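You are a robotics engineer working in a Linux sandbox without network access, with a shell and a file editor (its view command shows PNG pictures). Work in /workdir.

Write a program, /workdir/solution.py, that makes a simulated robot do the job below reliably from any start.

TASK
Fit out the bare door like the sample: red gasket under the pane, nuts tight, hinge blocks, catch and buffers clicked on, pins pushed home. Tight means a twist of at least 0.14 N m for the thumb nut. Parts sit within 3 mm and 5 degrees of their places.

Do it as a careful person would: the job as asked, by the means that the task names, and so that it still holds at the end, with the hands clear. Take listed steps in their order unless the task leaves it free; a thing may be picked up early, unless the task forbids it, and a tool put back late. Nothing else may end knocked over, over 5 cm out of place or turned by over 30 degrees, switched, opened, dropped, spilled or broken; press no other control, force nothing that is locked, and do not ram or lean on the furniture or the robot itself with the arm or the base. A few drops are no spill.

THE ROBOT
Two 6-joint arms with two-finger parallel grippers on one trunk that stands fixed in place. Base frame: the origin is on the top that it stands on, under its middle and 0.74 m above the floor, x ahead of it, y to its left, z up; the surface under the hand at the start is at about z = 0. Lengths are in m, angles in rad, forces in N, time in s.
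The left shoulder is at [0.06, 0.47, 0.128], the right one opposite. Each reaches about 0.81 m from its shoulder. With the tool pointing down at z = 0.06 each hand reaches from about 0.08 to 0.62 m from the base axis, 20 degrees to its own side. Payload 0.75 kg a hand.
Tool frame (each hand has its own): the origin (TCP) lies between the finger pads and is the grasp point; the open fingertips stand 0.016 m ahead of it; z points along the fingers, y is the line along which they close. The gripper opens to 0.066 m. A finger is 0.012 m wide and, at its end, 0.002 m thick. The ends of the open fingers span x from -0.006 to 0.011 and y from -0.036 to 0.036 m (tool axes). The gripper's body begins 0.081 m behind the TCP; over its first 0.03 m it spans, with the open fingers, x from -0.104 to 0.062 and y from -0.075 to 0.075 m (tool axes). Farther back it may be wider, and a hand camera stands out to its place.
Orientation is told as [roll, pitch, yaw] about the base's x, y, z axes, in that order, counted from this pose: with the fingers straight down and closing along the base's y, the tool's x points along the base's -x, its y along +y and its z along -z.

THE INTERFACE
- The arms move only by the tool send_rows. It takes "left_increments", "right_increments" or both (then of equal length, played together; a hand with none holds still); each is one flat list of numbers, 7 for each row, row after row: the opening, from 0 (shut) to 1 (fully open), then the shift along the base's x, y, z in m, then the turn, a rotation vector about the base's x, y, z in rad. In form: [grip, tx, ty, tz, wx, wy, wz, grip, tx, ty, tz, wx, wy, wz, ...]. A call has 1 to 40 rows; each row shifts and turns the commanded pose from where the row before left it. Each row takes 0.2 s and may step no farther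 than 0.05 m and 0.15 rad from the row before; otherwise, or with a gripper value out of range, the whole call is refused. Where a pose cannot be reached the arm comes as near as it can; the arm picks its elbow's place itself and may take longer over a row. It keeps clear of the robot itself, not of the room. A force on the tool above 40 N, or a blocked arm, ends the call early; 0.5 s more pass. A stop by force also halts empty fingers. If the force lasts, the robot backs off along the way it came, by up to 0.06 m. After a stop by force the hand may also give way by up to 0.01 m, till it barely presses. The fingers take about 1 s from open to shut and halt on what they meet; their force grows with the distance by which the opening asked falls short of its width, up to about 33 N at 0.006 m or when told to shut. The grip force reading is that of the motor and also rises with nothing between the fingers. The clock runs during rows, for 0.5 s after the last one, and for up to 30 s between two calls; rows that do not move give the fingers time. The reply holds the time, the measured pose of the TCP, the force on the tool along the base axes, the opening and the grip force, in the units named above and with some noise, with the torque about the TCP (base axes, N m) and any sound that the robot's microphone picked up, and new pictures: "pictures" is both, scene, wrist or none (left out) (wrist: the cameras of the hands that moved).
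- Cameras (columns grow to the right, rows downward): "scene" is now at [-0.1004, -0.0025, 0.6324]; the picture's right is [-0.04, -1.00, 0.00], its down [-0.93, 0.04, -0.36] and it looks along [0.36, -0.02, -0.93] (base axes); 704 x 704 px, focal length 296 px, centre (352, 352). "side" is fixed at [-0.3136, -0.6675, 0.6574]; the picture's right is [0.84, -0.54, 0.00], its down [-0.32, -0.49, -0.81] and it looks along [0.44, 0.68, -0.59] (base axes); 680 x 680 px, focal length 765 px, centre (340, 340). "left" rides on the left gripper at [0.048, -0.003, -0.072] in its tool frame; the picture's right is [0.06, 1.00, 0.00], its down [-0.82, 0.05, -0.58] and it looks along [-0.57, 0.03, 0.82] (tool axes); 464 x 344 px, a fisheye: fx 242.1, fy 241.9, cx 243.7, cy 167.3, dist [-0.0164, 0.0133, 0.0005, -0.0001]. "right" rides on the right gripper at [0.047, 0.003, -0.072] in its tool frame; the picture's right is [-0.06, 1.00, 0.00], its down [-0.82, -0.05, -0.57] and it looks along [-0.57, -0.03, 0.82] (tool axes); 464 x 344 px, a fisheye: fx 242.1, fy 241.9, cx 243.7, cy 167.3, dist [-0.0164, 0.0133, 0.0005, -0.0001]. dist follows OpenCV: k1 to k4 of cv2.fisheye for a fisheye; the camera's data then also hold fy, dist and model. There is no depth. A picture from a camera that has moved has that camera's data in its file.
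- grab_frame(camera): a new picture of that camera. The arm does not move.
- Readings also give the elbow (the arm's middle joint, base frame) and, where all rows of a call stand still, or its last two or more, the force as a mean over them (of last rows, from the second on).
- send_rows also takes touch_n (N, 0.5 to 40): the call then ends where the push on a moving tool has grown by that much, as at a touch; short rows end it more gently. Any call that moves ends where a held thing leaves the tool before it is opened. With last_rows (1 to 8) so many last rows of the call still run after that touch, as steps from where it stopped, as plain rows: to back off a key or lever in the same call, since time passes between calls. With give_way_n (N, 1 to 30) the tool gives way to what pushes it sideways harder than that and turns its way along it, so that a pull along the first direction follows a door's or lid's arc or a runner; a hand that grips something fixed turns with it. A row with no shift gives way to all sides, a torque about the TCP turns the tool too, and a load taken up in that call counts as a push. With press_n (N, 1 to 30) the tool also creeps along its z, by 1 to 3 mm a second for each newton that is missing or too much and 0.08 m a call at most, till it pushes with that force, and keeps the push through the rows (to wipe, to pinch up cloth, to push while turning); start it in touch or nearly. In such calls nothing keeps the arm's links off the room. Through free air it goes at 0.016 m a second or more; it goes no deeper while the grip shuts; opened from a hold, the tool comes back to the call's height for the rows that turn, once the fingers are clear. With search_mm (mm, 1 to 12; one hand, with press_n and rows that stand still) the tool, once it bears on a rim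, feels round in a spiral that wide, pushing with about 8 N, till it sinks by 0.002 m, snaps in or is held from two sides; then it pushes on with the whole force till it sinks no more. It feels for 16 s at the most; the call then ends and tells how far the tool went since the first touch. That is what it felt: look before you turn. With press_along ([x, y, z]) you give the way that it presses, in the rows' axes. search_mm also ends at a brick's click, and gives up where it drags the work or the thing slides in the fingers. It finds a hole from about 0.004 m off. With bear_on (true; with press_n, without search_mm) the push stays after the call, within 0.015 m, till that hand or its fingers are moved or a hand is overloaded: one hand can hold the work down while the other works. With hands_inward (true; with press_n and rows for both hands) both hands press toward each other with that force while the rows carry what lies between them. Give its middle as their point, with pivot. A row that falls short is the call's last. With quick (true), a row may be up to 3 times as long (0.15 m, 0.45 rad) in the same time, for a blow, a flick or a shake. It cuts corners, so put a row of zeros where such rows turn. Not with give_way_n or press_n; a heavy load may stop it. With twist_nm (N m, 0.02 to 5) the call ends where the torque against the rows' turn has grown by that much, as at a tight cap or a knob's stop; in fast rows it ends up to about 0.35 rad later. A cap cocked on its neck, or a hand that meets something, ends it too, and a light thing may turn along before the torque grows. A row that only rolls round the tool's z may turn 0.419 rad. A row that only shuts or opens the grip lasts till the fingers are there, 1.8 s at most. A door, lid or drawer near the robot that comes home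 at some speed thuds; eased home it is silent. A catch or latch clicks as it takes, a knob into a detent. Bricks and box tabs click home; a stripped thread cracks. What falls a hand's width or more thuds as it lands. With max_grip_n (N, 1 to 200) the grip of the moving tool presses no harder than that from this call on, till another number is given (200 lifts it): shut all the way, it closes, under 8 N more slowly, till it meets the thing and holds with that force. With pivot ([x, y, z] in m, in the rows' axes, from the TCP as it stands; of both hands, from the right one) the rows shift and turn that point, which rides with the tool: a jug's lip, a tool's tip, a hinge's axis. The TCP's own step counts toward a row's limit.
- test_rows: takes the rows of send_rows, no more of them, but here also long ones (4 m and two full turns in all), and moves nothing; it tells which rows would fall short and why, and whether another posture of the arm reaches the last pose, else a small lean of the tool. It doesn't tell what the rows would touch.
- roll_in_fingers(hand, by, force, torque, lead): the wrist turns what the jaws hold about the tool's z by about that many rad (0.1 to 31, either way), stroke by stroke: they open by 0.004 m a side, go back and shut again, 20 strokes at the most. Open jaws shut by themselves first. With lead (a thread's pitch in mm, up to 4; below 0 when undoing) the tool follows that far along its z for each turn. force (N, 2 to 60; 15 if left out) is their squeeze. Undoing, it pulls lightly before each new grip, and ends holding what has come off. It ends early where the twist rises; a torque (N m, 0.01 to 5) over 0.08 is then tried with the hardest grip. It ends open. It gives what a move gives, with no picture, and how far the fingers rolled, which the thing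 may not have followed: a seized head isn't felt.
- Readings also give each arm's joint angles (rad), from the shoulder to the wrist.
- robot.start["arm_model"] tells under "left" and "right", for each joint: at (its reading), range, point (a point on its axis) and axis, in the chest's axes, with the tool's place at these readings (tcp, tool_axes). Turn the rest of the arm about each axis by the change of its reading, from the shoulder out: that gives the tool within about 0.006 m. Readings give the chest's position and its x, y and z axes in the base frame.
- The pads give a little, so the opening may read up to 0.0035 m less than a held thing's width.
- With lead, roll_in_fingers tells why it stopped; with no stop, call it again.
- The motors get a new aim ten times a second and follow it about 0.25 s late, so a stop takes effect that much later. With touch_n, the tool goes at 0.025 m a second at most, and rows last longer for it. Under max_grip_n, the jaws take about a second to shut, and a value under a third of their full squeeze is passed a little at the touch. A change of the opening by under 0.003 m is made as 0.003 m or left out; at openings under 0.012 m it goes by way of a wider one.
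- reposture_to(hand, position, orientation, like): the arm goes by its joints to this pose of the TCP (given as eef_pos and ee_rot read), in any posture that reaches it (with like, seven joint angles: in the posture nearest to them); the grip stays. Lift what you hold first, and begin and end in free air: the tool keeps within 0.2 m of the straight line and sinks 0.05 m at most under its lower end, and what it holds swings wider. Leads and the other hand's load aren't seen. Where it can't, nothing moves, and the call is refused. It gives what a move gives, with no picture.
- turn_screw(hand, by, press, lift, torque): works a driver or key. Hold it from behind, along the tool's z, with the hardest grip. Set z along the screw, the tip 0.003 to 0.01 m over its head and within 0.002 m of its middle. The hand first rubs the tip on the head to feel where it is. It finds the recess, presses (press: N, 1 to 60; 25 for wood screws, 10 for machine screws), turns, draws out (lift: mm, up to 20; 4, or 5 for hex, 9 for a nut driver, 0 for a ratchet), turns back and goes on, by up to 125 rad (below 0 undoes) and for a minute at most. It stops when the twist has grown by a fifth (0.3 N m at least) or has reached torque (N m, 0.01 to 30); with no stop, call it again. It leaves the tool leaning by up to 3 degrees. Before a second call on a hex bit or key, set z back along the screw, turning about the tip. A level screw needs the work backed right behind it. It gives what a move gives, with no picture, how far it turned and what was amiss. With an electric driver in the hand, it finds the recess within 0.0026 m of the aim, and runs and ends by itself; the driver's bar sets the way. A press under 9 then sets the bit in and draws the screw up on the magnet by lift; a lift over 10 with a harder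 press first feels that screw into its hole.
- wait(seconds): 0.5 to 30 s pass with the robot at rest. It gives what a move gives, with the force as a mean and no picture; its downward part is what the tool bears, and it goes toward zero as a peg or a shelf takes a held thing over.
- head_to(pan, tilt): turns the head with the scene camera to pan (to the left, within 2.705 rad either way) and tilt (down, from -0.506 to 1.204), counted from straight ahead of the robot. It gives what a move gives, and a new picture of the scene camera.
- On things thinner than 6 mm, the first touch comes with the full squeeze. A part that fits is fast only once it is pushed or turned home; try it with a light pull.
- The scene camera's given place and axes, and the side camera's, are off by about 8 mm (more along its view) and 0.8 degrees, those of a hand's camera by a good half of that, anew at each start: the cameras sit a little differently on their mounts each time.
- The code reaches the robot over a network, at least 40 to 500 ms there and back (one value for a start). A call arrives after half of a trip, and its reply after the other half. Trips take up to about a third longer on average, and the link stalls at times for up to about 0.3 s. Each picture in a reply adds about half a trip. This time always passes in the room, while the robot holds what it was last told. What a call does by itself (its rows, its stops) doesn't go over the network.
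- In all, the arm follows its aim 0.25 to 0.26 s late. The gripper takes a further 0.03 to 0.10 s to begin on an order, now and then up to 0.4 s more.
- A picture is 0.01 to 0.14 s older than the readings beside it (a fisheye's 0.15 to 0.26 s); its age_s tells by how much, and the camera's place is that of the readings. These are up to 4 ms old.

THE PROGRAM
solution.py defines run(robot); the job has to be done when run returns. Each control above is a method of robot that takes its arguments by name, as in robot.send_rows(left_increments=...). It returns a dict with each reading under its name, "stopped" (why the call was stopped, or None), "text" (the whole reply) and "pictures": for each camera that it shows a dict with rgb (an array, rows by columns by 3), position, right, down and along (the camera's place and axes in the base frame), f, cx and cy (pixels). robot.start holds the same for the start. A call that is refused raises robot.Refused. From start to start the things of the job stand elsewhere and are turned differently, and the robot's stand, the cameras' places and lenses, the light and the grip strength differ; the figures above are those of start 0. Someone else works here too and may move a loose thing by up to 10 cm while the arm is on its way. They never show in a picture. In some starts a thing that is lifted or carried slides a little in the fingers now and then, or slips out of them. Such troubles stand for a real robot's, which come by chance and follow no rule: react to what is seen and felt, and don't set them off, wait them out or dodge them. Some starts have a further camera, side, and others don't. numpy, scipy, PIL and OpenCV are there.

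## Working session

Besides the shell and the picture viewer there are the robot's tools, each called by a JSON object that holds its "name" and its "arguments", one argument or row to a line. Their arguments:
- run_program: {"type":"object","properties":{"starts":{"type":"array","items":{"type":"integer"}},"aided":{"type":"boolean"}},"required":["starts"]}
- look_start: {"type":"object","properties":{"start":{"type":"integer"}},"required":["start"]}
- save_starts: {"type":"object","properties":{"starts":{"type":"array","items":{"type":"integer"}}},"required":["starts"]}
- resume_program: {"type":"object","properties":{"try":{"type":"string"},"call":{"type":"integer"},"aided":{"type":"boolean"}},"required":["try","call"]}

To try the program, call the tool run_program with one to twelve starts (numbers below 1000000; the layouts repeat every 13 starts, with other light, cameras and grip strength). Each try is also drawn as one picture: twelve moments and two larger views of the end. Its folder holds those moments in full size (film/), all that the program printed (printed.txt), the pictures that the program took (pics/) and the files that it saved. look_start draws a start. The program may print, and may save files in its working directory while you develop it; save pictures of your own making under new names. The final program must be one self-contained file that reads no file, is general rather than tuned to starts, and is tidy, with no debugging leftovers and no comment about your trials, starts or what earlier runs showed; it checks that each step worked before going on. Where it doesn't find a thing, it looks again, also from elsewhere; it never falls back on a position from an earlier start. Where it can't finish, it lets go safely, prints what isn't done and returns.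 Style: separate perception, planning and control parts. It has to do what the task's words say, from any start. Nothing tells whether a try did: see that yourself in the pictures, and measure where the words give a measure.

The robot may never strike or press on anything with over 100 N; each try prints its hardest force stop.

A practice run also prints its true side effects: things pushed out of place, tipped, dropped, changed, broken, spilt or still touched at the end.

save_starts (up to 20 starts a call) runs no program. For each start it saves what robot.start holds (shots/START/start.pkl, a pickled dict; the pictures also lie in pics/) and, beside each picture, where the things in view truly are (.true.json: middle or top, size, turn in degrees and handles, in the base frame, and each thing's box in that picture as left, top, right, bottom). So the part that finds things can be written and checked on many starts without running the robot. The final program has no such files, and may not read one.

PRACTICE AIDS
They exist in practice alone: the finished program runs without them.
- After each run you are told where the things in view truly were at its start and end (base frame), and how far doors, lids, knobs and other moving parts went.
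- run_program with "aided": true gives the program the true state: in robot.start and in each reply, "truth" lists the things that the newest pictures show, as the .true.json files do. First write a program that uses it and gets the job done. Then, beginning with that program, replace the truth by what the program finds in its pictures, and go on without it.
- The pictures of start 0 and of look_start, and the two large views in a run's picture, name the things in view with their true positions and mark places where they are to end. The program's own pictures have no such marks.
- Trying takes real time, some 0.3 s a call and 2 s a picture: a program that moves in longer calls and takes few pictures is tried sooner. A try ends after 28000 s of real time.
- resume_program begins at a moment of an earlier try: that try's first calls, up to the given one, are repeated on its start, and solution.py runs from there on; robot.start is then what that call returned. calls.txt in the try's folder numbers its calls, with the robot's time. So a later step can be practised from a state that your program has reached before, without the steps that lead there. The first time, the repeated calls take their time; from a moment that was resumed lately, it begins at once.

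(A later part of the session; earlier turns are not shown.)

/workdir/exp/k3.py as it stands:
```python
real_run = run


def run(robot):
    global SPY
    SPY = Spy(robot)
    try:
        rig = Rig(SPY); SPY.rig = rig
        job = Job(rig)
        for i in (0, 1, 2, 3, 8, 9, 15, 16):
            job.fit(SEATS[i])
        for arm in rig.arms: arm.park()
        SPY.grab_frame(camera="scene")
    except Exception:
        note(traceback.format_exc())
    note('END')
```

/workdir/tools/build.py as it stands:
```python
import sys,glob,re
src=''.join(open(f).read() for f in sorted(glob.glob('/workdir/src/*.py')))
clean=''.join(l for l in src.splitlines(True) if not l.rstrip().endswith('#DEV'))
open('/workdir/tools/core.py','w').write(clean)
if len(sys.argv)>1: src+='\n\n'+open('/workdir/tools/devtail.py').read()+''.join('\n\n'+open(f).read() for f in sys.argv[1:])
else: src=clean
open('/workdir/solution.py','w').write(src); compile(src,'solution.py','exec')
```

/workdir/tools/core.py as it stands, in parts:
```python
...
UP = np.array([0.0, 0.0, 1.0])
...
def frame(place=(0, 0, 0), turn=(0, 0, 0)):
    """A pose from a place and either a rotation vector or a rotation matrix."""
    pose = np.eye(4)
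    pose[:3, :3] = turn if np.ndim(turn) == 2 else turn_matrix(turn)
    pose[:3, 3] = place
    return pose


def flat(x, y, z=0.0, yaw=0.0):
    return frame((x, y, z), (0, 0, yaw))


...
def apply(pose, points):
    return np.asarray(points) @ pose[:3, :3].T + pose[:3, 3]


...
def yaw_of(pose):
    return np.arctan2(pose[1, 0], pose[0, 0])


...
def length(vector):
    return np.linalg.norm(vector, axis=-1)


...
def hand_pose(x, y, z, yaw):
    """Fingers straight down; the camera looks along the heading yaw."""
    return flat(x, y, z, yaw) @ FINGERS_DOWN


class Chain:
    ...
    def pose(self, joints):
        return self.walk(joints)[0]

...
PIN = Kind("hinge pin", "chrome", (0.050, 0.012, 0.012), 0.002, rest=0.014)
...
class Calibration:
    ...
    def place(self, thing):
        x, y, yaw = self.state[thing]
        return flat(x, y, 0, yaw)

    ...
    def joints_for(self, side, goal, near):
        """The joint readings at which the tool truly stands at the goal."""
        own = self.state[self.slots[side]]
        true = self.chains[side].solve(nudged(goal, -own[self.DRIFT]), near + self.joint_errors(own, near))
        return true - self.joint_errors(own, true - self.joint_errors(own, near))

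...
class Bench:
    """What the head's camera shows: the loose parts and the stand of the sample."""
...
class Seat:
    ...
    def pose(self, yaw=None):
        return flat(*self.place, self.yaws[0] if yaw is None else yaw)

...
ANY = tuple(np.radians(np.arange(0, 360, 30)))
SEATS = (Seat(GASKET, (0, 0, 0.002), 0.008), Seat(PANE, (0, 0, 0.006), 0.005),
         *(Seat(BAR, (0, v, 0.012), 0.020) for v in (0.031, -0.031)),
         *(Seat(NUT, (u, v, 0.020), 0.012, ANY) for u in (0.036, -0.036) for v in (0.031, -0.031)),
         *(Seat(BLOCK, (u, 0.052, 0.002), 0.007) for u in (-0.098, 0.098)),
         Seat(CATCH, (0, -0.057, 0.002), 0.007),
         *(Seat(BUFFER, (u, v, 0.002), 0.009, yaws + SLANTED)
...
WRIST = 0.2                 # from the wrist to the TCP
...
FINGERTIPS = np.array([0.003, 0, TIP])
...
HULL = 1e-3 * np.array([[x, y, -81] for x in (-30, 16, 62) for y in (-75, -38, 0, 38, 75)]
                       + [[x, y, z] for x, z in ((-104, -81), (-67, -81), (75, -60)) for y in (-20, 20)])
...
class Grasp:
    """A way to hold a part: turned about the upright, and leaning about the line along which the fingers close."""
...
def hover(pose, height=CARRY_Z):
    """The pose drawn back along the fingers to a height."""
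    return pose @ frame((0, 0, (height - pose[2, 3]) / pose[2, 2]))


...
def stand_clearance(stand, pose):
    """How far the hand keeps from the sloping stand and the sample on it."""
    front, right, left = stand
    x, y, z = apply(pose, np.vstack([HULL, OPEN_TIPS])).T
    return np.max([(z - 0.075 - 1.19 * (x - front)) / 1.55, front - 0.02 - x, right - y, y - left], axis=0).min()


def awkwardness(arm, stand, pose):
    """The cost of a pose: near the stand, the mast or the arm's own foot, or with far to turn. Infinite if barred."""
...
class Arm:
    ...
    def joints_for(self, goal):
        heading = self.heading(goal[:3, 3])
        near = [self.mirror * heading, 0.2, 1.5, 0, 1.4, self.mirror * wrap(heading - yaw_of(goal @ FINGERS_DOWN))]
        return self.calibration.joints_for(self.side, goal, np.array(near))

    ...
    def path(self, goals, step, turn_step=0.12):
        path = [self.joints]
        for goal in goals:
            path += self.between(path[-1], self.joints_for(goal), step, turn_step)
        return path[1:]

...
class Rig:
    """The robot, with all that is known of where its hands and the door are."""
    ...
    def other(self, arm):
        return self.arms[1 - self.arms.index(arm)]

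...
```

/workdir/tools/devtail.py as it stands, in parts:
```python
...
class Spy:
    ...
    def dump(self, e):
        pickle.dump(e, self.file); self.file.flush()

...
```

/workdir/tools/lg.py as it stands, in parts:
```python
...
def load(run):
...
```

```bash
cd /workdir && for s in 53; do echo == $s; awk '/TAKE.*hinge pin/{f=1} f' runs/017_start$s/notes.txt | grep -v "door ok\|dip\|held " | head -90 | cut -c1-200; done; cat tools/lg.py
```

```text
== 53
[185 315s] TAKE right hinge pin [ 262.3 -209.7   14.0]
[187 320s]   locate hinge pin wood sur 2 share 0.98 16/17 12/15 1/1 17/17 1/1 5/5 2/2 52/52 51/51 2/2 9/9 4/4 [  0.3   0.3   0.0   0.0   0.0  79.5]
[188 320s]   grasp turn 0 lean 0.0 crowd 0.03 1
[189 324s]   locate hinge pin wood sur 5 share 0.89 14/19 0/3 0/1 0/3 15/19 4/4 6/6 4/4 48/49 0/2 12/12 2/2 49/49 [ 0.3  0.8  0.0  0.0  0.0  4.3]
[192 328s]   gripped w 4.4 miss [ 1.9  1.2  2.2 -1.6 -6.7  0.4] F [-0.9 -3.3  1.7]
[193 330s] PLACE right hinge pin at (8, 0) mm on the door
[197 338s]   lower [  0.5   2.0  17.5] F [-0.4 -1.0  1.5]
[198 340s]   lower [  0.0   1.9  12.0] F [ 1.4  0.5  0.7]
[199 341s]   lower [ 0.3  1.1  5.2] F [ 0.2 -0.4  2.2]
[200 342s]   lower [ 1.9  0.4 -0.2] F [-0.2 -5.2  5.4]
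[203 350s] TAKE left hinge pin [ 190.8   66.6   12.0]
[205 355s]   locate hinge pin green sur 3 share 1.00 19/19 2/2 2/2 2/2 19/19 3/3 8/8 3/3 49/49 2/2 12/12 2/2 49/49 [-3.9  0.2 -0.0  0.0  0.0 48.5]
[206 355s]   grasp turn 0 lean 0.0 crowd 0.18 1
[207 357s]   locate hinge pin green sur 1 share 0.97 19/19 3/3 1/1 4/4 18/18 4/4 6/6 4/4 50/50 1/1 13/13 1/1 45/50 [-0.7  0.2 -0.0 -0.0 -0.0  1.2]
[210 361s]   gripped w 4.8 miss [ 0.7  0.8 -0.5 10.1 -3.3 -3.7] F [ 0.6 -2.8  5.7]
[212 362s] PLACE left hinge pin at (-80, 52) mm on the door
[217 374s]   pin at -2.0 [-1.0  0.6 -0.2 -2.9  5.8  7.0] F [ 0.3  0.8  0.4]
[218 375s]   pin at -1.0 [-0.9  0.4 -0.2 -3.0  4.0 -4.0] F [-1.1 -0.1 -0.4]
[219 376s]   pin at 3.0 [ 1.8  0.8 -1.2  2.4 -9.9 -1.3] F [-1.7  2.0 -0.6]
[220 377s]   pin at 4.0 [  3.8   1.7  -1.0   5.0 -22.0   4.5] F [-0.3 -3.3 -6.4]
[222 380s]   lack [16.7  0.2  0.6  5.9 -1.9 34.3] F [ 0.4 -8.2 -5.9]
[222 380s]   door went 3.5
[222 380s]   pin short [-35.7   0.8  -0.6]
[227 385s]   pin at -2.0 [-2.3  1.9 -1.2  6.8 11.3  0.5] F [-1.3  2.5  0.5]
[228 386s]   pin at -1.0 [-1.1 -0.9  1.4 -7.2 11.1 -3.6] F [ 2.6 -4.3 -2.7]
[229 388s]   pin at 3.0 [ 0.1  0.5 -0.6 -4.8 -5.0 -6.8] F [ 0.6 -1.2  2.3]
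[230 389s]   pin at 4.0 [  1.0   3.4  -1.2   0.8 -20.1  -7.1] F [-2.1 -0.4  1.5]
[232 391s]   lack [19.4 -1.3 -1.4  1.4 -4.8 20.0] F [ -0.6 -10.0  -2.2]
[232 391s]   door went 3.6
[232 391s]   pin short [-38.4   1.9   1.5]
[237 397s]   pin at -2.0 [-1.4  2.3 -2.7 13.6  7.8 -3.7] F [-0.5  1.6  1.3]
[238 398s]   pin at -1.0 [-2.5 -0.1  1.8 -3.5 16.5 -2.8] F [ 4.0 -4.5 -1.8]
[239 400s]   pin at 3.0 [  2.0   0.5  -1.2   0.4 -12.7  -0.2] F [ 0.5 -0.6  2.6]
[240 400s]   pin at 4.0 [  4.4   1.1  -1.1   2.7 -21.7  -0.3] F [ 2.4 -3.5 -6.0]
[242 403s]   lack [13.7  0.3  0.5 -1.6  0.7 23.8] F [ 1.1 -8.8 -5.3]
[242 403s]   door went 2.9
[244 406s]   lack [12.9  0.4  0.5  0.8 -4.4 24.4] F [ 2.7 -7.7 -5.5]
[244 406s]   door went 6.1
[244 406s]   pin short [-31.9   0.3  -0.5]
[250 413s]   pin at -2.0 [-5.1 -0.2  1.0 -0.1 12.3 -0.4] F [-4.3  2.0 -0.3]
[251 414s]   pin at -1.0 [-4.8 -0.0  1.0 -3.9  3.2 -2.6] F [-4.4 -1.4  0.8]
[252 416s]   pin at 3.0 [  1.3   0.6   1.5  -0.8 -28.9   3.6] F [-1.7 -4.6  1.8]
[253 417s]   pin at 4.0 [  5.3  -1.4   0.7  -5.7 -45.8  -3.8] F [-2.2 -2.5  4.7]
[255 419s]   lack [ 2.4  0.1  1.7 -0.6 10.1 12.0] F [ 2.9 -6.6 -0.8]
[255 419s]   door went 2.2
[257 421s]   lack [-1.1  0.3  1.5 -2.2  7.1  4.6] F [ 2.1 -6.1 -3.4]
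[257 421s]   door went 0.1
[257 421s]   pin short [-17.9  -0.2  -1.6]
[261 429s]   SEATED shortfall 17.0
[263 435s]   lack [ 22.9   0.0 -18.0  -2.7  -3.1   2.6] F [ 0.5 -1.6  2.4]
[265 437s]   behind [-0.7 -0.0  1.7  4.4  5.0 -3.4] F [ 0.0 -0.7  2.1]
[267 440s]   lack [18.9 -0.9 -0.9  1.6 -2.0  2.5] F [ 3.2 -5.3 -1.8]
[267 440s]   door went 0.4
[269 442s]   lack [13.8  0.1 -1.0  2.1 -6.5  6.5] F [ 1.6 -6.0 -1.1]
[269 442s]   door went 0.2
[271 445s]   lack [ 6.5  0.2 -1.4 -0.8 -2.9  5.5] F [ 0.0 -5.2  0.0]
[271 445s]   door went -0.0
[273 447s]   lack [ 2.2 -0.6 -1.4  8.8 -3.8  7.8] F [ 0.3 -6.2  0.2]
[273 447s]   door went -0.4
[275 450s]   lack [ 2.5 -0.3  0.6 -4.3 -4.0 -2.1] F [-4.7  0.7  4.0]
[275 450s]   door went 0.1
[277 452s]   lack [ 1.0 -0.3 -0.2 -1.5 -3.6  1.2] F [ 2.1 -9.3 -0.7]
[277 452s]   door went 0.3
[281 460s]   SEATED shortfall -0.5
[282 468s] TAKE right hinge pin [ 262.3 -209.7   14.0]
[284 476s]   locate hinge pin wood sur 0 share 0.95 1/1 2/3 0/3 14/18 1/1 8/8 5/5 19/19 14/14 2/2 50/50 50/50 [  0.2   0.8   0.0   0.0   0.0 -21.6]
[285 476s]   grasp turn 0 lean 0.3 crowd 0.04 1
[287 487s]   locate hinge pin wood sur 0 share 0.89 17/18 0/2 0/4 2/8 0/2 10/10 2/2 50/52 0/1 13/13 1/1 51/51 [ 0.9 -0.1 -0.0  0.0  0.0  3.9]
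[290 491s]   gripped w 10.5 miss [ 0.4  1.7  1.8  3.0 -6.1  8.4] F [-0.7 -0.7  0.6]
[291 493s] PLACE right hinge pin at (8, 0) mm on the door
[291 493s] TROUBLE the right hand cannot get there
[293 494s] PLACE right hinge pin at (8, 0) mm on the door
[293 494s] TROUBLE the right hand cannot get there
[303 504s] TAKE right hinge pin [ 238.5 -216.9   14.0]
[307 506s]   locate hinge pin wood sur 2 share 0.94 17/18 12/14 0/1 11/17 8/8 53/53 52/52 3/3 10/10 2/2 [  -0.2    0.2    0.0    0.0    0.0 -128.8]
[309 506s]   grasp turn 0 lean 0.3 crowd 0.03 1
[310 508s]   locate hinge pin wood sur 0 share 0.88 11/18 0/2 0/5 0/2 15/18 3/3 9/9 2/2 50/52 0/1 13/13 1/1 51/51 [-0.3 -0.5  0.0  0.0  0.0 10.7]
[313 511s]   gripped w 9.5 miss [-0.8  1.4  2.6 -0.8  6.7  8.9] F [-1.6 -0.7  3.2]
[314 513s] PLACE right hinge pin at (8, 0) mm on the door
[314 513s] TROUBLE the right hand cannot get there
[316 515s] PLACE right hinge pin at (8, 0) mm on the door
[316 515s] TROUBLE the right hand cannot get there
[318 516s] PLACE right hinge pin at (8, 0) mm on the door
[318 516s] TROUBLE the right hand cannot get there
[327 525s] TAKE right hinge pin [ 240.0 -217.7   14.0]
[331 526s]   locate hinge pin wood sur 0 share 0.99 17/17 0/1 14/14 1/1 17/17 8/8 53/53 52/52 2/2 12/12 1/1 [  0.0   0.1   0.0   0.0   0.0  19.0]
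[333 526s]   grasp turn 0 lean 0.3 crowd 0.04 1
[334 528s]   locate hinge pin wood sur 0 share 0.89 11/18 0/2 0/5 0/2 16/18 3/3 9/9 2/2 50/52 1/1 13/13 1/1 51/51 [-0.5 -0.6  0.0  0.0  0.0  2.5]
[337 532s]   gripped w 10.5 miss [ 0.1  1.3  0.2 -2.1 -2.0 -1.5] F [-1.7 -1.2  2.4]
[338 534s] PLACE right hinge pin at (8, 0) mm on the door
import sys,pickle,glob,os; sys.path.insert(0,'/workdir/tools')
from core import *
np.set_printoptions(precision=1,suppress=True,linewidth=220,floatmode='fixed',sign=' ')
def load(run):
    L=[]; f=open(f'/workdir/runs/{run}/log.pkl','rb')
    while True:
        try: L.append(pickle.load(f))
        except (EOFError,pickle.UnpicklingError): break
    files=sorted(glob.glob(f'/workdir/runs/{run}/pics/*.png'),key=lambda p:int(os.path.basename(p).split('_')[0]))
    by={}
    for p in files: by.setdefault(os.path.basename(p)[:-4].split('_')[1],[]).append(p)
    cnt={}
    for e in L:
        for k,v in e['r']['pictures'].items():
            i=cnt.get(k,0); cnt[k]=i+1
            v['file']=by[k][i] if i<len(by.get(k,[])) else None
    return L
def pic(e,cam):
    v=dict(e['r']['pictures'][cam]); v['rgb']=cv2.imread(v['file'])[...,::-1]; return v
def start_of(L):
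    r=dict(L[0]['r']); r['pictures']={k:pic(L[0],k) for k in r['pictures']}; return r
def joints_of(ch,r,h): return ch.solve(read_pose(r,h),np.array(r[h+'_joint angles'])[Chain.MOVING])
def calib_at(L,i,st=None):
    """calibration as it was before call i+1 (after learning from picture i)"""
    C=Calibration(st or start_of(L)); p=L[min(i+1,len(L)-1)]['pre']; C.state=p['state'].copy(); C.covariance=p['cov'].copy(); C.window_open=p['window']; return C
```

```bash
cd /workdir && ls shots runs | head -80; python3 tools/build.py exp/k3.py >/dev/null; cat > /tmp/lay.py <<'EOF'
import sys; sys.path.insert(0,'/workdir/tools')
from lg import *
import json,glob
for s in range(13):
    fs_=glob.glob(f'/workdir/shots/{s}/**/*scene*.true.json',recursive=True)
    if not fs_: print(s,'none'); continue
    T=json.load(open(fs_[0]))
    if s==0: print(json.dumps(T)[:1500])
EOF
./py /tmp/lay.py
```

```text
runs:
002_start0
003_start0
003_start1
003_start2
004_start0
004_start15
004_start18
004_start25
004_start7
004_start9
005_start0
005_start1
005_start2
005_start3
005_start4
005_start5
006_start0
006_start1
006_start2
006_start4
006_start5
006_start7
007_start0
007_start1
007_start2
007_start3
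008_start0
008_start1
008_start2
009_start0
009_start1
009_start2
009_start3
009_start4
009_start5
010_start0
010_start1
010_start2
010_start3
010_start4
010_start5
011_start2
011_start20
011_start21
011_start22
011_start23
011_start24
011_start26
011_start27
012_start26
012_start27
013_start29
013_start30
013_start31
013_start32
013_start38
013_start40
014_start38
015_start31
015_start38
016_start41
016_start42
016_start43
016_start44
016_start45
016_start46
016_start47
016_start48
016_start49
016_start50
016_start51
016_start53
017_start41
017_start42
017_start43
017_start44
017_start45
017_start46
017_start47
{"time_s": 0.0, "things": [{"name": "bare housing door", "centre": [0.207, -0.029, 0.016], "size": [0.25, 0.14, 0.032], "yaw": -96.0, "tilt": 0, "foot_top_z": [0.0, 0.032], "box": [299, 302, 415, 367]}, {"name": "window gasket", "centre": [0.308, 0.232, 0.018], "size": [0.116, 0.052, 0.004], "yaw": -62.0, "tilt": 0, "foot_top_z": [0.016, 0.02], "box": [218, 278, 273, 316]}, {"name": "laser window pane", "centre": [0.382, 0.272, 0.019], "size": [0.116, 0.052, 0.006], "yaw": -62.0, "tilt": 0, "foot_top_z": [0.016, 0.022], "box": [206, 254, 258, 289]}, {"name": "glazing bar", "centre": [0.019, 0.29, 0.004], "size": [0.104, 0.02, 0.008], "yaw": -99.0, "tilt": 0, "foot_top_z": [0.0, 0.008], "box": [178, 415, 232, 431]}, {"name": "glazing bar", "centre": [0.138, 0.234, 0.004], "size": [0.104, 0.02, 0.008], "yaw": -97.0, "tilt": 0, "foot_top_z": [0.0, 0.008], "box": [214, 360, 264, 373]}, {"name": "hinge pin", "centre": [0.297, -0.264, 0.02], "size": [0.012, 0.012, 0.05], "yaw": 106.0, "tilt": 90, "foot_top_z": [0.014, 0.026], "box": [446, 288, 467, 296]}, {"name": "hinge pin", "centre": [0.339, -0.267, 0.02], "size": [0.012, 0.012, 0.05], "yaw": 94.0, "tilt": 90, "foot_top_z":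 [0.014, 0.026], "box": [444, 275, 465, 283]}, {"name": "thumb nut", "centre": [-0.011, -0.111, 0.007], "size": [0.02, 0.02, 0.014], "yaw": -58.0, "tilt": 0, "foot_top_z": [0.0, 0.014], "box": [399, 424, 410, 435]}, {"name": "thumb nut", "centre": [0.054, -0.254, 0.007], "size": [0.02, 0.02, 0.014], "yaw": -83
```

View /workdir/start0/pics/000_side.png

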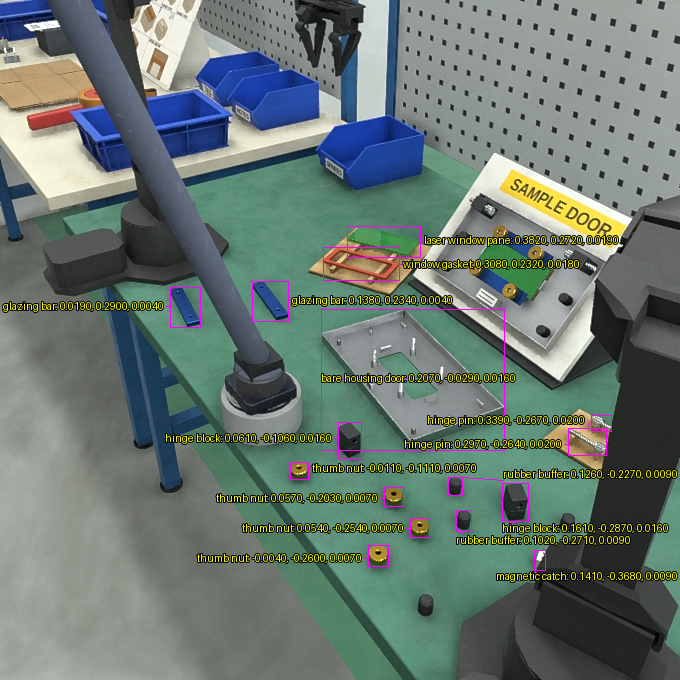

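```bash
cd /workdir && ls shots | head -40 | tr '\n' ' '; cat > tools/layouts.py <<'EOF'
import sys; sys.path.insert(0,'/workdir/tools')
from lg import *
import json,glob,pickle
def layouts():
    try: return pickle.load(open('/tmp/layouts.pkl','rb'))
    except Exception: pass
    out={}
    for s in range(13):
        T=json.load(open(glob.glob(f'/workdir/shots/{s}/**/*scene*.true.json',recursive=True)[0]))['things']
        st=pickle.load(open(f'/workdir/shots/{s}/start.pkl','rb'))
        d=[t for t in T if t['name'].startswith('bare')][0]
        door=flat(*d['centre'][:2],0,np.radians(d['yaw']))
        if np.sin(yaw_of(door))>0: door=door@flat(0,0,0,np.pi)
        b=Bench(st['pictures']['scene'],door)
        out[s]=dict(door=door,stand=b.stand,start=st,things=T)
    pickle.dump(out,open('/tmp/layouts.pkl','wb')); return out
class Stub:
    class Refused(Exception): pass
    def __init__(s,st): s.start=st
    def test_rows(s,**k): return {'text':'ok'}
if __name__=='__main__':
    for s,l in layouts().items():
        rig=Rig(Stub(l['start'])); door=l['door']
        print(s,door[:2,3]*1e3,'%.0f'%np.degrees(yaw_of(door)),np.array(l['stand'])*1e3,[ (t['centre'][:2],t['yaw']) for t in l['things'] if t['name']=='hinge pin'])
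        for seat,arm in zip(SEATS[-2:],rig.arms[::-1]):
            ps=[door@seat.pose()@flat(-b,0)@Grasp(PIN).tool for b in (0.014,0.045,0.06)]
            print('    ',arm.side,['r %.0f aw %.2f'%(1e3*length(apply(p,(0,0,-WRIST))[:2]-arm.chain.shoulder[:2]),awkwardness(arm,l['stand'],p)) for p in ps])
EOF
./py tools/layouts.py
```

```text
0 1 10 11 12 13 14 15 16 17 18 19 2 3 4 5 6 7 8 9 0 [207.0 -29.0] -96 [ 360.0 -164.0  166.0] [([0.297, -0.264], 106.0), ([0.339, -0.267], 94.0)]
     left ['r 474 aw 0.08', 'r 501 aw 0.08', 'r 514 aw 0.08']
     right ['r 406 aw 0.12', 'r 434 aw 0.11', 'r 449 aw 0.11']
1 [ 194.0   75.0] -111 [ 356.0 -106.0  212.0] [([0.248, -0.2], 70.0), ([0.28, -0.226], 58.0)]
     left ['r 400 aw 0.38', 'r 420 aw 0.26', 'r 430 aw 0.26']
     right ['r 479 aw 0.13', 'r 510 aw 0.13', 'r 525 aw 0.13']
2 [ 177.0   19.0] -70 [ 358.0 -160.0  164.0] [([0.291, -0.256], 118.0), ([0.332, -0.25], 106.0)]
     left ['r 386 aw 0.00', 'r 417 aw 0.00', 'r 432 aw 0.00']
     right ['r 474 aw 0.21', 'r 497 aw 0.20', 'r 508 aw 0.20']
3 [ 185.0   94.0] -100 [ 360.0 -108.0  214.0] [([0.355, -0.178], 89.0), ([0.394, -0.192], 77.0)]
     left ['r 362 aw 0.25', 'r 386 aw 0.24', 'r 397 aw 0.23']
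     right ['r 505 aw 0.16', 'r 536 aw 0.16', 'r 551 aw 0.16']
4 [ 151.0   55.0] -98 [ 358.0 -110.0  210.0] [([0.335, -0.18], 64.0), ([0.364, -0.209], 52.0)]
     left ['r 377 aw 0.23', 'r 404 aw 0.22', 'r 417 aw 0.22']
     right ['r 460 aw 0.13', 'r 491 aw 0.13', 'r 505 aw 0.13']
5 [158.0 -26.0] -102 [ 356.0 -160.0  162.0] [([0.239, -0.252], 99.0), ([0.279, -0.259], 87.0)]
     left ['r 461 aw 0.09', 'r 487 aw 0.08', 'r 500 aw 0.08']
     right ['r 381 aw 0.08', 'r 412 aw 0.07', 'r 426 aw 0.07']
6 [ 199.0   60.0] -112 [ 358.0 -108.0  212.0] [([0.349, -0.175], 87.0), ([0.387, -0.191], 75.0)]
     left ['r 418 aw 0.59', 'r 437 aw 0.27', 'r 447 aw 0.26']
     right ['r 466 aw 0.07', 'r 497 aw 0.07', 'r 512 aw 0.07']
7 [ 217.0   53.0] -79 [ 360.0 -114.0  212.0] [([0.284, -0.216], 107.0), ([0.325, -0.218], 95.0)]
     left ['r 383 aw 0.20', 'r 412 aw 0.19', 'r 427 aw 0.19']
     right ['r 508 aw 0.38', 'r 533 aw 0.15', 'r 545 aw 0.14']
8 [ 201.0   33.0] -122 [ 358.0 -161.3  162.0] [([0.258, -0.259], 86.0), ([0.296, -0.276], 74.0)]
     left ['r 458 aw 1.27', 'r 474 aw 0.50', 'r 482 aw 0.31']
     right ['r 434 aw 0.03', 'r 464 aw 0.03', 'r 479 aw 0.03']
9 [ 194.0   28.0] -82 [ 358.0 -110.0  212.0] [([0.277, -0.197], 89.0), ([0.315, -0.211], 77.0)]
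     left ['r 398 aw 0.19', 'r 428 aw 0.18', 'r 442 aw 0.18']
     right ['r 471 aw 0.15', 'r 497 aw 0.14', 'r 510 aw 0.14']
10 [ 184.0   44.0] -115 [ 358.0 -106.0  212.0] [([0.246, -0.182], 123.0), ([0.286, -0.173], 111.0)]
     left ['r 429 aw 0.31', 'r 448 aw 0.30', 'r 458 aw 0.29']
     right ['r 443 aw 0.00', 'r 474 aw 0.00', 'r 489 aw 0.00']
11 [ 166.0   41.0] -73 [ 358.0 -110.0  214.0] [([0.247, -0.197], 106.0), ([0.288, -0.2], 94.0)]
     left ['r 364 aw 0.15', 'r 395 aw 0.15', 'r 410 aw 0.15']
     right ['r 486 aw 0.21', 'r 510 aw 0.20', 'r 523 aw 0.20']
12 [ 198.0   48.0] -94 [ 359.0 -112.0  212.0] [([0.234, -0.193], 134.0), ([0.272, -0.176], 122.0)]
     left ['r 399 aw 0.23', 'r 425 aw 0.23', 'r 438 aw 0.23']
     right ['r 474 aw 0.11', 'r 503 aw 0.11', 'r 518 aw 0.11']
```

```bash
cd /workdir && cat > /tmp/h1.py <<'EOF'
import sys; sys.path.insert(0,'/workdir/tools')
from layouts import *
import time
BODY=np.vstack([HULL,HULL[:19]-[0,0,0.03],1e-3*np.array([[x,y,z] for x in (-35,35) for y in (-35,35) for z in (-150,-200)])])
for s,l in layouts().items():
    rig=Rig(Stub(l['start'])); door=l['door']; stand=l['stand']
    for a in rig.arms: a.joints=a.joints_for(a.parking)
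    for seat,arm in zip(SEATS[-2:],rig.arms[::-1]):
        t=time.time()
        helper=rig.other(arm); end=-np.sign(seat.place[0])
        spot=apply(door,(end*0.102,0.052,0.035))
        others=[door@seat.pose()@flat(-b,0)@Grasp(PIN).tool for b in (0.062,0.04)]
        others+= [hover(o) for o in others]
        pts=np.vstack([apply(o,BODY) for o in others])
        res=[]
        for phi in (-0.5,0,0.5,1.0,1.5):
            away=door[:3,:3]@np.array([end*np.cos(phi),-np.sin(phi),0])
            for lean in (0.3,0.45,0.6):
                for yaw in ANY:
                    pose=frame(spot,lean*np.cross(UP,away))@hand_pose(0,0,0,yaw)@frame(-FINGERTIPS)
                    hull=apply(pose,BODY); apart=length(hull[:,None]-pts).min()
                    aw=awkwardness(helper,stand,pose)
                    res.append((100*max(0.06-apart,0)+200*max(0.05-hull[:,2].min(),0)+lean+aw,phi,lean,np.degrees(yaw),apart*1e3,hull[:,2].min()*1e3,stand_clearance(stand,pose)*1e3,helper.joints_for(pose)[3:]))
        res.sort(key=lambda r:r[0])
        print(s,helper.side,' | '.join('c %.2f phi %.1f lean %.2f yaw %3.0f apart %.0f low %.0f st %.0f %s'%r for r in res[:2]),'%.1fs'%(time.time()-t))
EOF
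./py /tmp/h1.py
```

```text
0 right c 4.17 phi 0.0 lean 0.60 yaw 120 apart 27 low 58 st 42 [ 0.9  0.4 -2.0] | c 4.23 phi -0.5 lean 0.60 yaw  60 apart 25 low 61 st 25 [ 0.8  0.8 -0.9] 0.6s
0 left c 4.15 phi 0.0 lean 0.60 yaw 300 apart 27 low 58 st 22 [ 0.8  0.6 -0.8] | c 4.28 phi 0.5 lean 0.60 yaw 240 apart 25 low 61 st 41 [ 0.2  0.3 -1.2] 0.5s
1 right c 3.83 phi 0.0 lean 0.60 yaw  30 apart 29 low 59 st 96 [-0.1  0.2  0.8] | c 4.03 phi 0.0 lean 0.60 yaw 330 apart 29 low 70 st 78 [-0.1  0.2  1.9] 0.6s
1 left c 4.39 phi 1.0 lean 0.60 yaw 240 apart 23 low 63 st 29 [-0.2  0.2 -0.9] | c 4.71 phi 0.5 lean 0.60 yaw 300 apart 20 low 56 st 25 [ 0.9  0.5 -1.0] 0.5s
2 right c 4.39 phi 1.0 lean 0.60 yaw 120 apart 23 low 63 st 50 [-0.5  0.3 -0.4] | c 4.60 phi 0.5 lean 0.60 yaw 150 apart 23 low 63 st 36 [ 0.7  0.4 -2.2] 0.5s
2 left c 3.84 phi 0.0 lean 0.60 yaw 330 apart 28 low 59 st 108 [ 0.1  0.2  0.5] | c 3.98 phi 0.0 lean 0.60 yaw  30 apart 29 low 70 st 89 [ 0.2  0.2  1.5] 0.6s
3 right c 3.93 phi 0.0 lean 0.60 yaw 120 apart 28 low 59 st 70 [ 0.4  0.3 -1.2] | c 4.07 phi 0.0 lean 0.60 yaw 180 apart 29 low 70 st 71 [ 0.4  0.3 -2.3] 0.6s
3 left c 3.91 phi 0.0 lean 0.60 yaw 300 apart 28 low 59 st 30 [ 0.9  0.7 -1.1] | c 4.15 phi 0.0 lean 0.60 yaw   0 apart 29 low 70 st 18 [ 0.9  0.7 -0.1] 0.6s
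4 right c 3.95 phi 0.0 lean 0.60 yaw 120 apart 28 low 59 st 89 [ 0.5  0.3 -1.3] | c 4.17 phi 0.0 lean 0.60 yaw 180 apart 28 low 71 st 91 [ 0.5  0.3 -2.4] 0.6s
4 left c 3.84 phi 0.0 lean 0.60 yaw   0 apart 28 low 71 st 34 [ 0.9  0.6  0.1] | c 3.90 phi 0.0 lean 0.60 yaw 300 apart 28 low 59 st 59 [ 0.9  0.6 -0.9] 0.6s
5 right c 4.18 phi -0.5 lean 0.60 yaw   0 apart 25 low 69 st 45 [ 0.9  0.6  0.2] | c 4.18 phi 0.0 lean 0.60 yaw 120 apart 26 low 60 st 94 [ 0.6  0.2 -1.5] 0.6s
5 left c 4.05 phi 0.0 lean 0.60 yaw 300 apart 26 low 60 st 43 [ 0.8  0.6 -0.7] | c 4.48 phi 0.5 lean 0.60 yaw 180 apart 25 low 69 st 66 [ 0.3  0.2 -2.3] 0.6s
6 right c 3.90 phi 0.0 lean 0.60 yaw  30 apart 28 low 59 st 97 [-0.1  0.2  0.8] | c 4.11 phi 0.0 lean 0.60 yaw 330 apart 28 low 71 st 78 [-0.1  0.2  1.9] 0.6s
6 left c 4.33 phi 1.0 lean 0.60 yaw 240 apart 24 low 63 st 25 [-0.1  0.2 -1.0] | c 4.67 phi 1.0 lean 0.60 yaw   0 apart 21 low 61 st 44 [-0.1  0.2  1.0] 0.5s
7 right c 4.56 phi 1.0 lean 0.60 yaw 120 apart 21 low 66 st 26 [-0.6  0.4 -0.4] | c 4.61 phi 0.5 lean 0.60 yaw 180 apart 23 low 69 st 26 [ 0.4  0.3 -2.5] 0.5s
7 left c 4.15 phi 0.0 lean 0.60 yaw 240 apart 27 low 60 st 49 [ 0.9  0.4 -2.0] | c 4.28 phi 0.5 lean 0.60 yaw 240 apart 24 low 64 st 64 [-0.6  0.2 -0.4] 0.6s
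8 right c 4.12 phi -0.5 lean 0.60 yaw  30 apart 25 low 61 st 89 [ 0.7  0.3 -0.1] | c 4.27 phi 0.0 lean 0.60 yaw 150 apart 24 low 72 st 115 [-0.7  0.3 -0.6] 0.6s
8 left c 5.23 phi 1.5 lean 0.60 yaw   0 apart 16 low 58 st 36 [-0.7  0.4  1.8] | c 5.27 phi 1.0 lean 0.60 yaw 180 apart 18 low 69 st 24 [ 0.4  0.2 -2.5] 0.4s
9 right c 3.87 phi 0.0 lean 0.60 yaw  60 apart 28 low 59 st 26 [ 0.8  0.6 -0.8] | c 4.32 phi 0.0 lean 0.60 yaw  30 apart 24 low 63 st 24 [ 0.8  0.6 -0.2] 0.6s
9 left c 4.04 phi 0.0 lean 0.60 yaw 240 apart 28 low 59 st 56 [ 0.9  0.3 -1.9] | c 4.26 phi 1.0 lean 0.60 yaw 270 apart 24 low 63 st 76 [-0.9  0.6  0.5] 0.6s
10 right c 4.09 phi 0.5 lean 0.60 yaw  90 apart 26 low 61 st 118 [-0.9  0.6  0.6] | c 4.15 phi -0.5 lean 0.60 yaw 120 apart 27 low 56 st 74 [ 0.8  0.4 -1.7] 0.6s
10 left c 4.04 phi 0.5 lean 0.60 yaw 300 apart 27 low 56 st 29 [ 0.9  0.5 -0.9] | c 4.42 phi 0.5 lean 0.45 yaw 330 apart 20 low 79 st 30 [ 0.5  0.6  0.0] 0.5s
11 right c 4.49 phi 0.0 lean 0.60 yaw 150 apart 25 low 60 st 23 [ 0.8  0.7 -2.2] | c 4.49 phi 0.5 lean 0.60 yaw 150 apart 24 low 64 st 51 [ 0.5  0.3 -2.0] 0.6s
11 left c 4.07 phi 0.5 lean 0.60 yaw 210 apart 26 low 69 st 130 [-1.0  0.4 -0.4] | c 4.09 phi 0.0 lean 0.60 yaw 330 apart 25 low 60 st 109 [ 0.5  0.2  0.2] 0.7s
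12 right c 4.09 phi 0.5 lean 0.60 yaw  30 apart 27 low 56 st 77 [-0.4  0.3  1.1] | c 4.22 phi -0.5 lean 0.60 yaw  60 apart 26 low 61 st 22 [ 0.8  0.8 -0.7] 0.6s
12 left c 4.18 phi 0.5 lean 0.60 yaw 240 apart 26 low 61 st 53 [ 0.5  0.2 -1.6] | c 4.35 phi 0.0 lean 0.60 yaw 330 apart 23 low 62 st 32 [ 0.9  0.6 -0.5] 0.6s
```

```bash
cd /workdir && ls runs/016_start46 runs/016_start46/film runs/016_start44/film; awk '/PLACE.*hinge pin at \(-?80/{f=1} f' runs/016_start46/notes.txt | grep -v "dip\|held " | head -70 | cut -c1-220
```

```text
runs/016_start44/film:
00_0s.png
01_55s.png
02_125s.png
03_197s.png
04_318s.png
05_496s.png
06_767s.png
07_947s.png
08_1176s.png
09_1450s.png
10_1882s.png
11_2176s.png

runs/016_start46:
calls.txt
film
film.png
log.pkl
notes.txt
pics
printed.txt
solution.py

runs/016_start46/film:
00_0s.png
01_50s.png
02_111s.png
03_183s.png
04_296s.png
05_478s.png
06_667s.png
07_831s.png
08_1021s.png
09_1169s.png
10_1516s.png
11_1735s.png
[812 1447s] PLACE left hinge pin at (-80, 52) mm on the door
[814 1450s]   door ok sur 1 share 0.89 3/14 67/72 54/54 [-0.2  0.3 -0.3  0.6 -0.7 -0.7]
[815 1452s]   door ok sur 0 share 0.85 5/17 62/65 21/21 [ 0.0 -0.1 -0.1  0.4 -0.6  0.2]
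[817 1459s]   door ok sur 5 share 0.92 30/30 28/39 65/65 [ 0.5  0.2 -1.4 -0.2  2.5  2.7]
[820 1463s]   helper miss [-0.4 -1.3 -1.8 -4.0 -2.1  0.3] F [-4.9 -7.3 15.2]
[821 1465s]   helper miss [ -0.4  -1.3  -1.9 -11.5  -5.3  -5.3] F [-4.3 -8.0 23.5]
[822 1466s]   door ok sur 0 share 0.86 6/17 58/61 19/19 [-0.0  0.0 -0.1 -0.3  0.3 -0.3]
[825 1470s]   pin before [ 0.0  0.0] [-1.2  1.9 -0.8 12.8  3.6 -0.2] F [ 1.5 -4.8 -2.3]
[826 1471s]   pin touch [  1.3  -4.5   0.8 -18.2  -9.1  -0.0] F [ 0.1 -0.5  1.0]
[827 1474s]   shove 8 gone 14.4 [-3.2 14.0 -0.2] F [ 3.2 -6.4  3.5] helper [-4.3 -8.1 23.5]
[828 1476s]   shove 13 gone 16.6 [-4.7 15.9  0.1] F [  6.0 -17.4  -2.7] helper [-4.0 -6.6 21.2]
[830 1480s]   door ok sur 1 share 0.90 5/18 58/58 65/68 22/22 [  1.9   1.0  -0.2  -0.2   0.2 -11.8]
[830 1480s]   pin short [-18.2   0.2  -1.8]
[832 1483s]   door ok sur 0 share 0.95 14/25 69/69 101/103 46/46 [ 0.6  0.3 -0.1 -0.1  0.3 -2.6]
[834 1486s]   > send_rows STOP:stopped in row 3 (left hand): the force on the tool passed its limit at 44 N (the readings are from after the stop) (hand on the other arm); the commanded pose is now the measured one stopp
[834 1486s] TROUBLE the left hand was stopped: stopped in row 3 (left hand): the force on the tool passed its limit at 44 N (the readings are from after the stop) (hand on the other arm); the commanded pose is now the me
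[838 1490s]   door ok sur 0 share 0.96 2/3 68/73 68/68 [ 0.1 -0.5  0.2 -0.5  1.1 -0.5]
[840 1493s]   door ok sur 3 share 0.75 20/20 34/34 62/100 [-0.4  0.5 -0.6  0.8  2.5  3.4]
[843 1497s]   helper miss [-0.8 -1.1 -3.1 -5.1  0.6  1.7] F [-1.5 -4.8 11.8]
[844 1500s]   helper miss [ -0.7  -1.0  -3.0 -19.7  -0.7  -4.5] F [ -2.1 -10.0  25.1]
[847 1503s]   behind [ 0.6 -0.9  0.8 -1.0 -1.1 -1.8] F [ 0.6 -0.8  1.4]
[848 1506s]   shove 12 gone 25.2 [-11.3  23.1  -4.5] F [  5.1 -16.4  -5.9] helper [-2.1 -7.2 22.7]
[849 1508s]   shove 15 gone 28.0 [-13.9  25.4  -4.1] F [  5.6 -19.7  -7.4] helper [-2.0 -3.1 20.8]
[853 1516s]   door ok sur 5 share 0.98 1/1 23/26 124/124 [  5.1   2.4  -0.1   0.1  -0.6 -21.2]
[853 1516s]   SEATED shortfall inf
[854 1518s]   door ok sur 0 share 0.94 3/9 24/27 124/124 [ 0.3 -0.1 -0.0 -0.2 -0.0  1.0]
[857 1524s]   behind [ 0.1 -0.4  0.2  4.7 -0.9 -5.4] F [ 0.6  0.0  1.2]
[858 1527s]   shove 14 gone 33.0 [-15.8  29.9  -5.1] F [  6.5 -19.2  -8.0] helper [-2.6 -1.1 21.9]
[859 1530s]   shove 20 gone 38.5 [-19.3  34.7  -2.8] F [  6.0 -22.4  -7.6] helper [-1.7  1.9 22.1]
[863 1538s]   door ok sur 8 share 0.97 2/4 24/27 124/124 [  6.6   2.9   0.0  -0.1  -1.4 -17.7]
[863 1538s]   SEATED shortfall inf
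[864 1539s]   door ok sur 0 share 0.92 2/12 24/27 124/124 [ 0.1 -0.3 -0.1 -0.2  0.1 -1.0]
[867 1546s]   behind [ 0.4 -1.0  1.8 -5.5  6.3  0.8] F [ 0.6  1.7  1.8]
[868 1548s]   shove 18 gone 32.8 [-15.8  29.5  -4.1] F [  7.5 -23.2 -10.0] helper [-1.2  3.2 21.6]
[869 1551s]   shove 25 gone 37.5 [-19.0  33.5   1.0] F [  7.6 -29.0  -9.4] helper [-1.1  8.1 20.7]
[873 1559s]   door ok sur 6 share 0.97 2/4 24/27 124/124 [  5.5   3.2  -0.0  -0.1  -0.9 -16.9]
[873 1559s]   SEATED shortfall inf
[873 1559s] TROUBLE it does not go home
[877 1564s]   door ok sur 0 share 0.93 11/20 25/28 124/124 [ 0.1  0.1 -0.1  0.1  0.0  0.7]
[881 1566s]   door ok sur 3 share 0.72 20/20 34/34 64/109 [ 0.2 -0.3 -0.7  0.2  2.4  4.0]
[884 1570s]   helper miss [ -0.9  -1.3  -3.1 -13.5   0.7   3.3] F [-3.4 -8.5 16.0]
[885 1573s]   helper miss [ -1.0  -1.6  -3.2 -24.1  -1.7  -0.6] F [ -2.8 -12.2  24.6]
[888 1579s]   behind [ 0.4  0.1  0.1 -2.0  0.8 -0.2] F [-0.2  1.2  1.9]
[889 1581s]   shove 12 gone 35.0 [-14.8  32.0  -5.3] F [  5.2 -16.1  -7.6] helper [-3.8 -6.8 21.1]
[890 1584s]   shove 15 gone 37.1 [-15.8  34.0  -1.4] F [  6.1 -19.5  -5.1] helper [-2.2 -5.1 22.5]
[894 1592s]   door ok sur 4 share 0.97 2/4 25/28 124/124 [  5.0   1.2   0.2  -0.5  -1.4 -18.9]
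[894 1592s]   SEATED shortfall inf
[895 1594s]   door ok sur 0 share 0.93 2/11 25/28 124/124 [-0.3  0.1 -0.1 -0.3  0.0  1.1]
[900 1602s]   behind [ 0.9 -1.1  0.1 -7.9 -4.4  1.4] F [ 0.3  1.6  0.7]
[901 1604s]   shove 14 gone 32.1 [-14.4  29.1  -1.6] F [  6.8 -18.9  -5.1] helper [-2.9 -5.7 22.7]
[902 1607s]   shove 20 gone 38.9 [-18.8  34.8  -1.0] F [  6.9 -22.9  -8.4] helper [-0.5  3.0 20.4]
[906 1615s]   door ok sur 7 share 0.97 21/22 27/31 113/116 82/82 [  5.6   1.7  -0.2  -0.5   0.5 -18.8]
[906 1615s]   SEATED shortfall inf
[907 1617s]   door ok sur 0 share 0.95 30/41 30/34 124/124 83/83 [ 0.2 -0.3 -0.1  0.1  0.6  0.2]
[910 1623s]   behind [-0.4 -0.8 -0.4 -3.7 -0.1  2.0] F [-0.7 -0.3  1.0]
[911 1626s]   shove 18 gone 34.4 [-12.8  32.0  -1.3] F [  7.3 -20.0  -5.4] helper [-2.1  1.1 22.5]
[912 1628s]   shove 25 gone 42.5 [-17.7  38.9  -0.1] F [  9.4 -28.4  -9.1] helper [-1.8  8.3 21.2]
[916 1636s]   door ok sur 19 share 0.94 1/6 25/29 124/124 [ 10.0   2.5  -0.0  -0.3  -2.7 -12.7]
[916 1636s]   SEATED shortfall -3.4
[919 1644s] TAKE right hinge pin [ 301.5 -219.2   14.0]
[923 1649s]   locate hinge pin wood sur 0 share 0.95 18/18 0/1 1/4 0/3 16/17 2/2 10/10 3/3 51/51 1/1 13/13 2/2 51/51 [ 0.1 -0.4  0.0  0.0  0.0  3.3]
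[924 1649s]   grasp turn 0 lean 0.0 crowd 0.03 1
[925 1653s]   locate hinge pin wood sur 3 share 0.87 11/19 0/3 0/1 0/3 13/19 4/4 6/6 4/4 49/49 0/1 14/14 0/1 49/49 [ 0.1  0.3  0.0  0.0  0.0  5.4]
[928 1657s]   gripped w 4.6 miss [ 1.1  1.6  0.3 -0.4 -4.2 -5.9] F [-2.1 -1.8  3.0]
[930 1659s] PLACE right hinge pin at (80, 52) mm on the door
[932 1664s]   door ok sur 1 share 0.81 7/20 34/41 46/46 [ 0.1 -0.3 -0.2 -0.0  0.7  2.7]
[933 1666s]   door ok sur 0 share 0.64 5/19 40/53 2/2 [-0.1 -0.2 -0.0  0.6  0.2  0.9]
[935 1672s]   door ok sur 4 share 0.79 56/69 30/30 71/106 24/24 [ 0.1 -0.4  0.9 -6.6 -2.5 -2.9]
[938 1676s]   helper miss [ 0.6 -0.2 -1.0  4.6  9.0 -1.6] F [-0.3  7.0  9.1]
[939 1679s]   > send_rows STOP:stopped in row 10 (left hand): the force on the tool passed its limit at 47 N (the readings are from after the stop); the commanded pose is now the measured one stopped in row 10 (left hand
```

```bash
cd /workdir && for s in 41 42 43 44 45 46 47 48 49 50 51 53; do echo == $s; awk '/SEATED shortfall/{if(!f){f=1; line=""}; printf "%s [S %s]", line, $5; line=""} /door went/{if(f) line=line" "$5} /TAKE/{if(f) print ""; f=0} /TROUBLE/{if(f) line=line" TROUBLE"} END{print line}' runs/017_start$s/notes.txt | cut -c1-400; done
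```

```text
== 41
 [S 21.0] -0.7 0.7 0.5 -1.1 0.3 0.4 [S -0.5]
 [S 23.0] -0.4 0.2 0.1 -0.5 0.2 0.5 -0.5 -0.6 0.4 -0.5 [S -0.5]
== 42
 [S 18.0] 0.7 -0.3 0.2 -0.9 0.3 -0.1 0.2 4.5 [S 0.0]
 [S 18.0] 0.0 0.1 1.4 1.4 10.6 [S 13.0] -0.8 1.7 -0.3 -0.3 [S 0.0]
== 43
 [S 25.5] -0.3 -0.3 0.3 0.3 -1.6 0.4 0.6 0.3 [S -0.5]
 [S 20.5] -0.5 0.3 -0.6 0.5 -0.2 [S 0.0]
== 44
 [S 19.5] -0.4 -0.0 0.3 0.4 -0.0 -0.3 [S 1.5] -0.1 0.2 [S -0.5]
 [S 20.5] 0.2 -0.8 -1.5 0.5 0.7 -0.4 [S -0.5]
== 45
 [S 19.0] -0.0 0.6 -0.8 1.3 -0.6 -0.8 0.6 0.0 [S 0.0]
 [S 27.0] 0.3 -1.1 -0.6 1.1 -0.2 -0.5 [S -0.5]
== 46
 [S 18.5] -0.2 -0.0 -0.8 0.8 0.0 [S -0.5]

== 47
 [S 19.0] 0.3 0.3 -0.1 -0.1 [S 1.0]
 [S 27.5] -0.5 -0.1 1.0 3.2 [S 16.0] -0.8 0.4 -0.5 -0.0 -0.3 0.8 -0.6 [S 0.0]
== 48
 [S 18.5] -0.9 -0.8 0.9 -0.4 -0.2 1.6 [S -0.5]
 [S 28.5] [S 28.0] [S 28.0] [S 11.5] TROUBLE [S 28.0] [S 27.0] [S 27.0] [S 27.0] TROUBLE [S 26.5] [S 9.5] [S 27.0] [S 27.0] TROUBLE [S 26.5] [S 9.5] [S 26.5] [S 26.5] TROUBLE [S 26.0] [S 27.0] [S 26.5] [S 9.0] TROUBLE [S 26.0] [S 26.0] [S 9.0] [S 26.5] TROUBLE [S 26.0] [S 8.0] [S 26.5] [S 26.5] TROUBLE [S 26.0] [S 9.0] [S 26.5] [S 9.0] TROUBLE [S 26.0] [S 26.0] [S 9.0] [S 26.5] TROUBLE [S 25.5] [S
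== 49
 [S 17.5] -0.9 0.6 1.0 0.0 0.1 -0.2 -0.1 0.1 1.1 0.5 [S 0.5]
 [S 26.0] 0.7 -0.8 0.1 -0.5 -0.2 [S -0.5]
== 50
 [S 19.0] -2.1 -0.2 -0.6 0.6 1.5 1.2 2.5 0.7 0.4 -0.8 [S -1.0]

== 51
 [S 26.0] 0.1 0.3 -0.5 -0.4 0.8 0.1 [S -0.5]
 [S 27.5] 0.6 -0.2 -0.9 0.5 0.6 0.6 -1.8 [S 0.0]
== 53
 [S 17.0] 0.4 0.2 -0.0 -0.4 0.1 0.3 [S -0.5]
```

```bash
cd /workdir && for s in 41 43 44 47 48 49 50 51 53; do echo == $s; grep "shove\|pin short\|SEATED shortfall\|helper miss\|STOP" runs/016_start$s/notes.txt | awk '/helper miss/{f=1} f' | cut -c1-130 | sed 's/^\[[0-9]* [0-9]*s\] *//' | awk '/^shove/{printf "%s:%s ", $2,$4; next} /^helper/{printf "H(%s) ", $NF; next} /^pin short/{printf "<%s %s> ", $3, $4; next} /^SEATED/{print "S="$3; next} {printf "STOP "}'; done
```

```text
== 41
H(10.5]) H(25.1]) 8:9.0 13:19.0 <[-17.1 0.1> 12:23.3 15:23.7 S=-0.0
H(8.1]) H(26.6]) 8:8.8 13:12.4 15:22.7 <[-16.9 -0.1> 12:22.4 15:22.6 S=0.0
== 43
H(9.8]) H(29.2]) 8:7.5 13:11.9 15:18.5 <[-18.8 0.9> 12:25.6 15:26.3 S=-0.5
H(17.7]) H(26.5]) 8:8.4 13:15.0 <[-17.0 0.3> 12:24.0 15:24.9 S=0.1
== 44
H(9.2]) STOP H(0.4]) 8:16.4 13:35.3 <[-2.0 5.8> 12:21.2 S=5.0
14:29.8 S=5.6
18:33.0 S=6.1
H(9.1]) H(29.0]) 12:24.6 S=5.2
14:26.0 S=5.1
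18:25.4 S=5.1
H(9.4]) H(28.9]) 12:16.8 S=5.2
14:25.6 S=5.0
18:25.7 S=5.0
H(11.5]) H(28.8]) 12:23.4 S=5.0
14:25.3 S=5.2
18:26.1 S=5.0
H(9.0]) H(30.4]) 12:24.9 S=4.9
14:25.3 S=5.0
18:25.9 S=5.0
H(14.6]) H(28.2]) 12:25.1 S=5.3
14:19.6 S=5.1
18:25.7 S=5.2
H(11.4]) H(27.1]) 12:23.7 S=5.3
14:25.0 S=5.1
18:25.4 S=5.3
H(8.2]) H(28.4]) 12:24.9 S=5.2
14:19.2 S=5.3
18:25.5 S=5.3
H(9.4]) H(29.2]) 12:7.7 15:22.0 S=5.1
14:14.5 20:28.2 S=5.3
18:26.5 S=5.0
H(10.1]) H(28.7]) 12:14.2 15:24.7 S=5.4
14:24.1 S=4.9
18:24.6 S=5.4
== 47
H(8.8]) H(28.9]) 8:0.5 13:11.3 15:13.9 <[-28.2 2.6> 12:11.7 15:13.3 S=4.6
14:24.6 S=4.7
18:24.7 S=4.8
H(6.6]) H(27.0]) 12:24.3 S=4.8
14:24.4 S=4.6
18:23.4 S=4.8
H(15.0]) H(26.0]) 12:23.7 S=4.9
14:23.8 S=4.9
18:24.3 S=inf
H(9.2]) H(25.9]) 12:30.6 15:36.5 S=-0.1
H(8.0]) H(23.6]) 8:18.5 13:19.1 <[-17.5 0.4> 12:27.4 15:29.0 S=-0.2
== 48
H(13.2]) H(27.2]) 8:20.3 <[-16.7 -0.2> 12:23.5 15:24.9 S=-0.4
H(9.9]) H(26.6]) 8:5.6 13:6.4 15:13.8 <[-19.7 -0.1> 12:25.5 15:26.8 S=0.0
== 49
H(7.1]) H(26.3]) 8:6.2 13:10.3 15:20.4 <[-18.0 0.8> 12:26.1 15:27.3 S=inf
14:33.2 20:36.2 S=inf
18:33.0 25:36.6 S=-0.7
H(15.7]) H(25.3]) 8:10.3 13:19.6 <[-17.4 0.2> 12:23.9 15:24.6 S=-0.3
== 50
H(12.6]) H(24.4]) 8:20.0 <[-13.8 -0.4> 12:18.3 15:19.7 S=-0.1
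H(10.2]) H(27.4]) STOP H(8.3]) STOP H(2.1]) 8:18.1 <[-18.8 0.2> 12:29.7 S=-0.1
== 51
H(16.0]) H(26.6]) 8:14.8 13:21.0 <[-18.4 0.6> 12:25.9 15:27.3 S=-0.0
H(8.3]) H(26.4]) 8:17.6 13:18.4 15:19.7 <[-18.8 -0.1> 12:24.6 15:25.9 S=0.1
== 53
H(8.8]) H(25.6]) 8:20.4 13:26.0 <[-16.4 0.9> 12:22.1 15:23.6 S=0.0
H(11.7]) H(24.1]) 8:1.3 13:2.6 15:2.8 <[-39.4 -1.6> 8:0.2 13:1.5 15:3.0 <[-37.7 0.2> 8:8.1 13:8.2 15:8.4 <[-27.9 0.2> 12:25.6 15:34.4 S=-0.1
```

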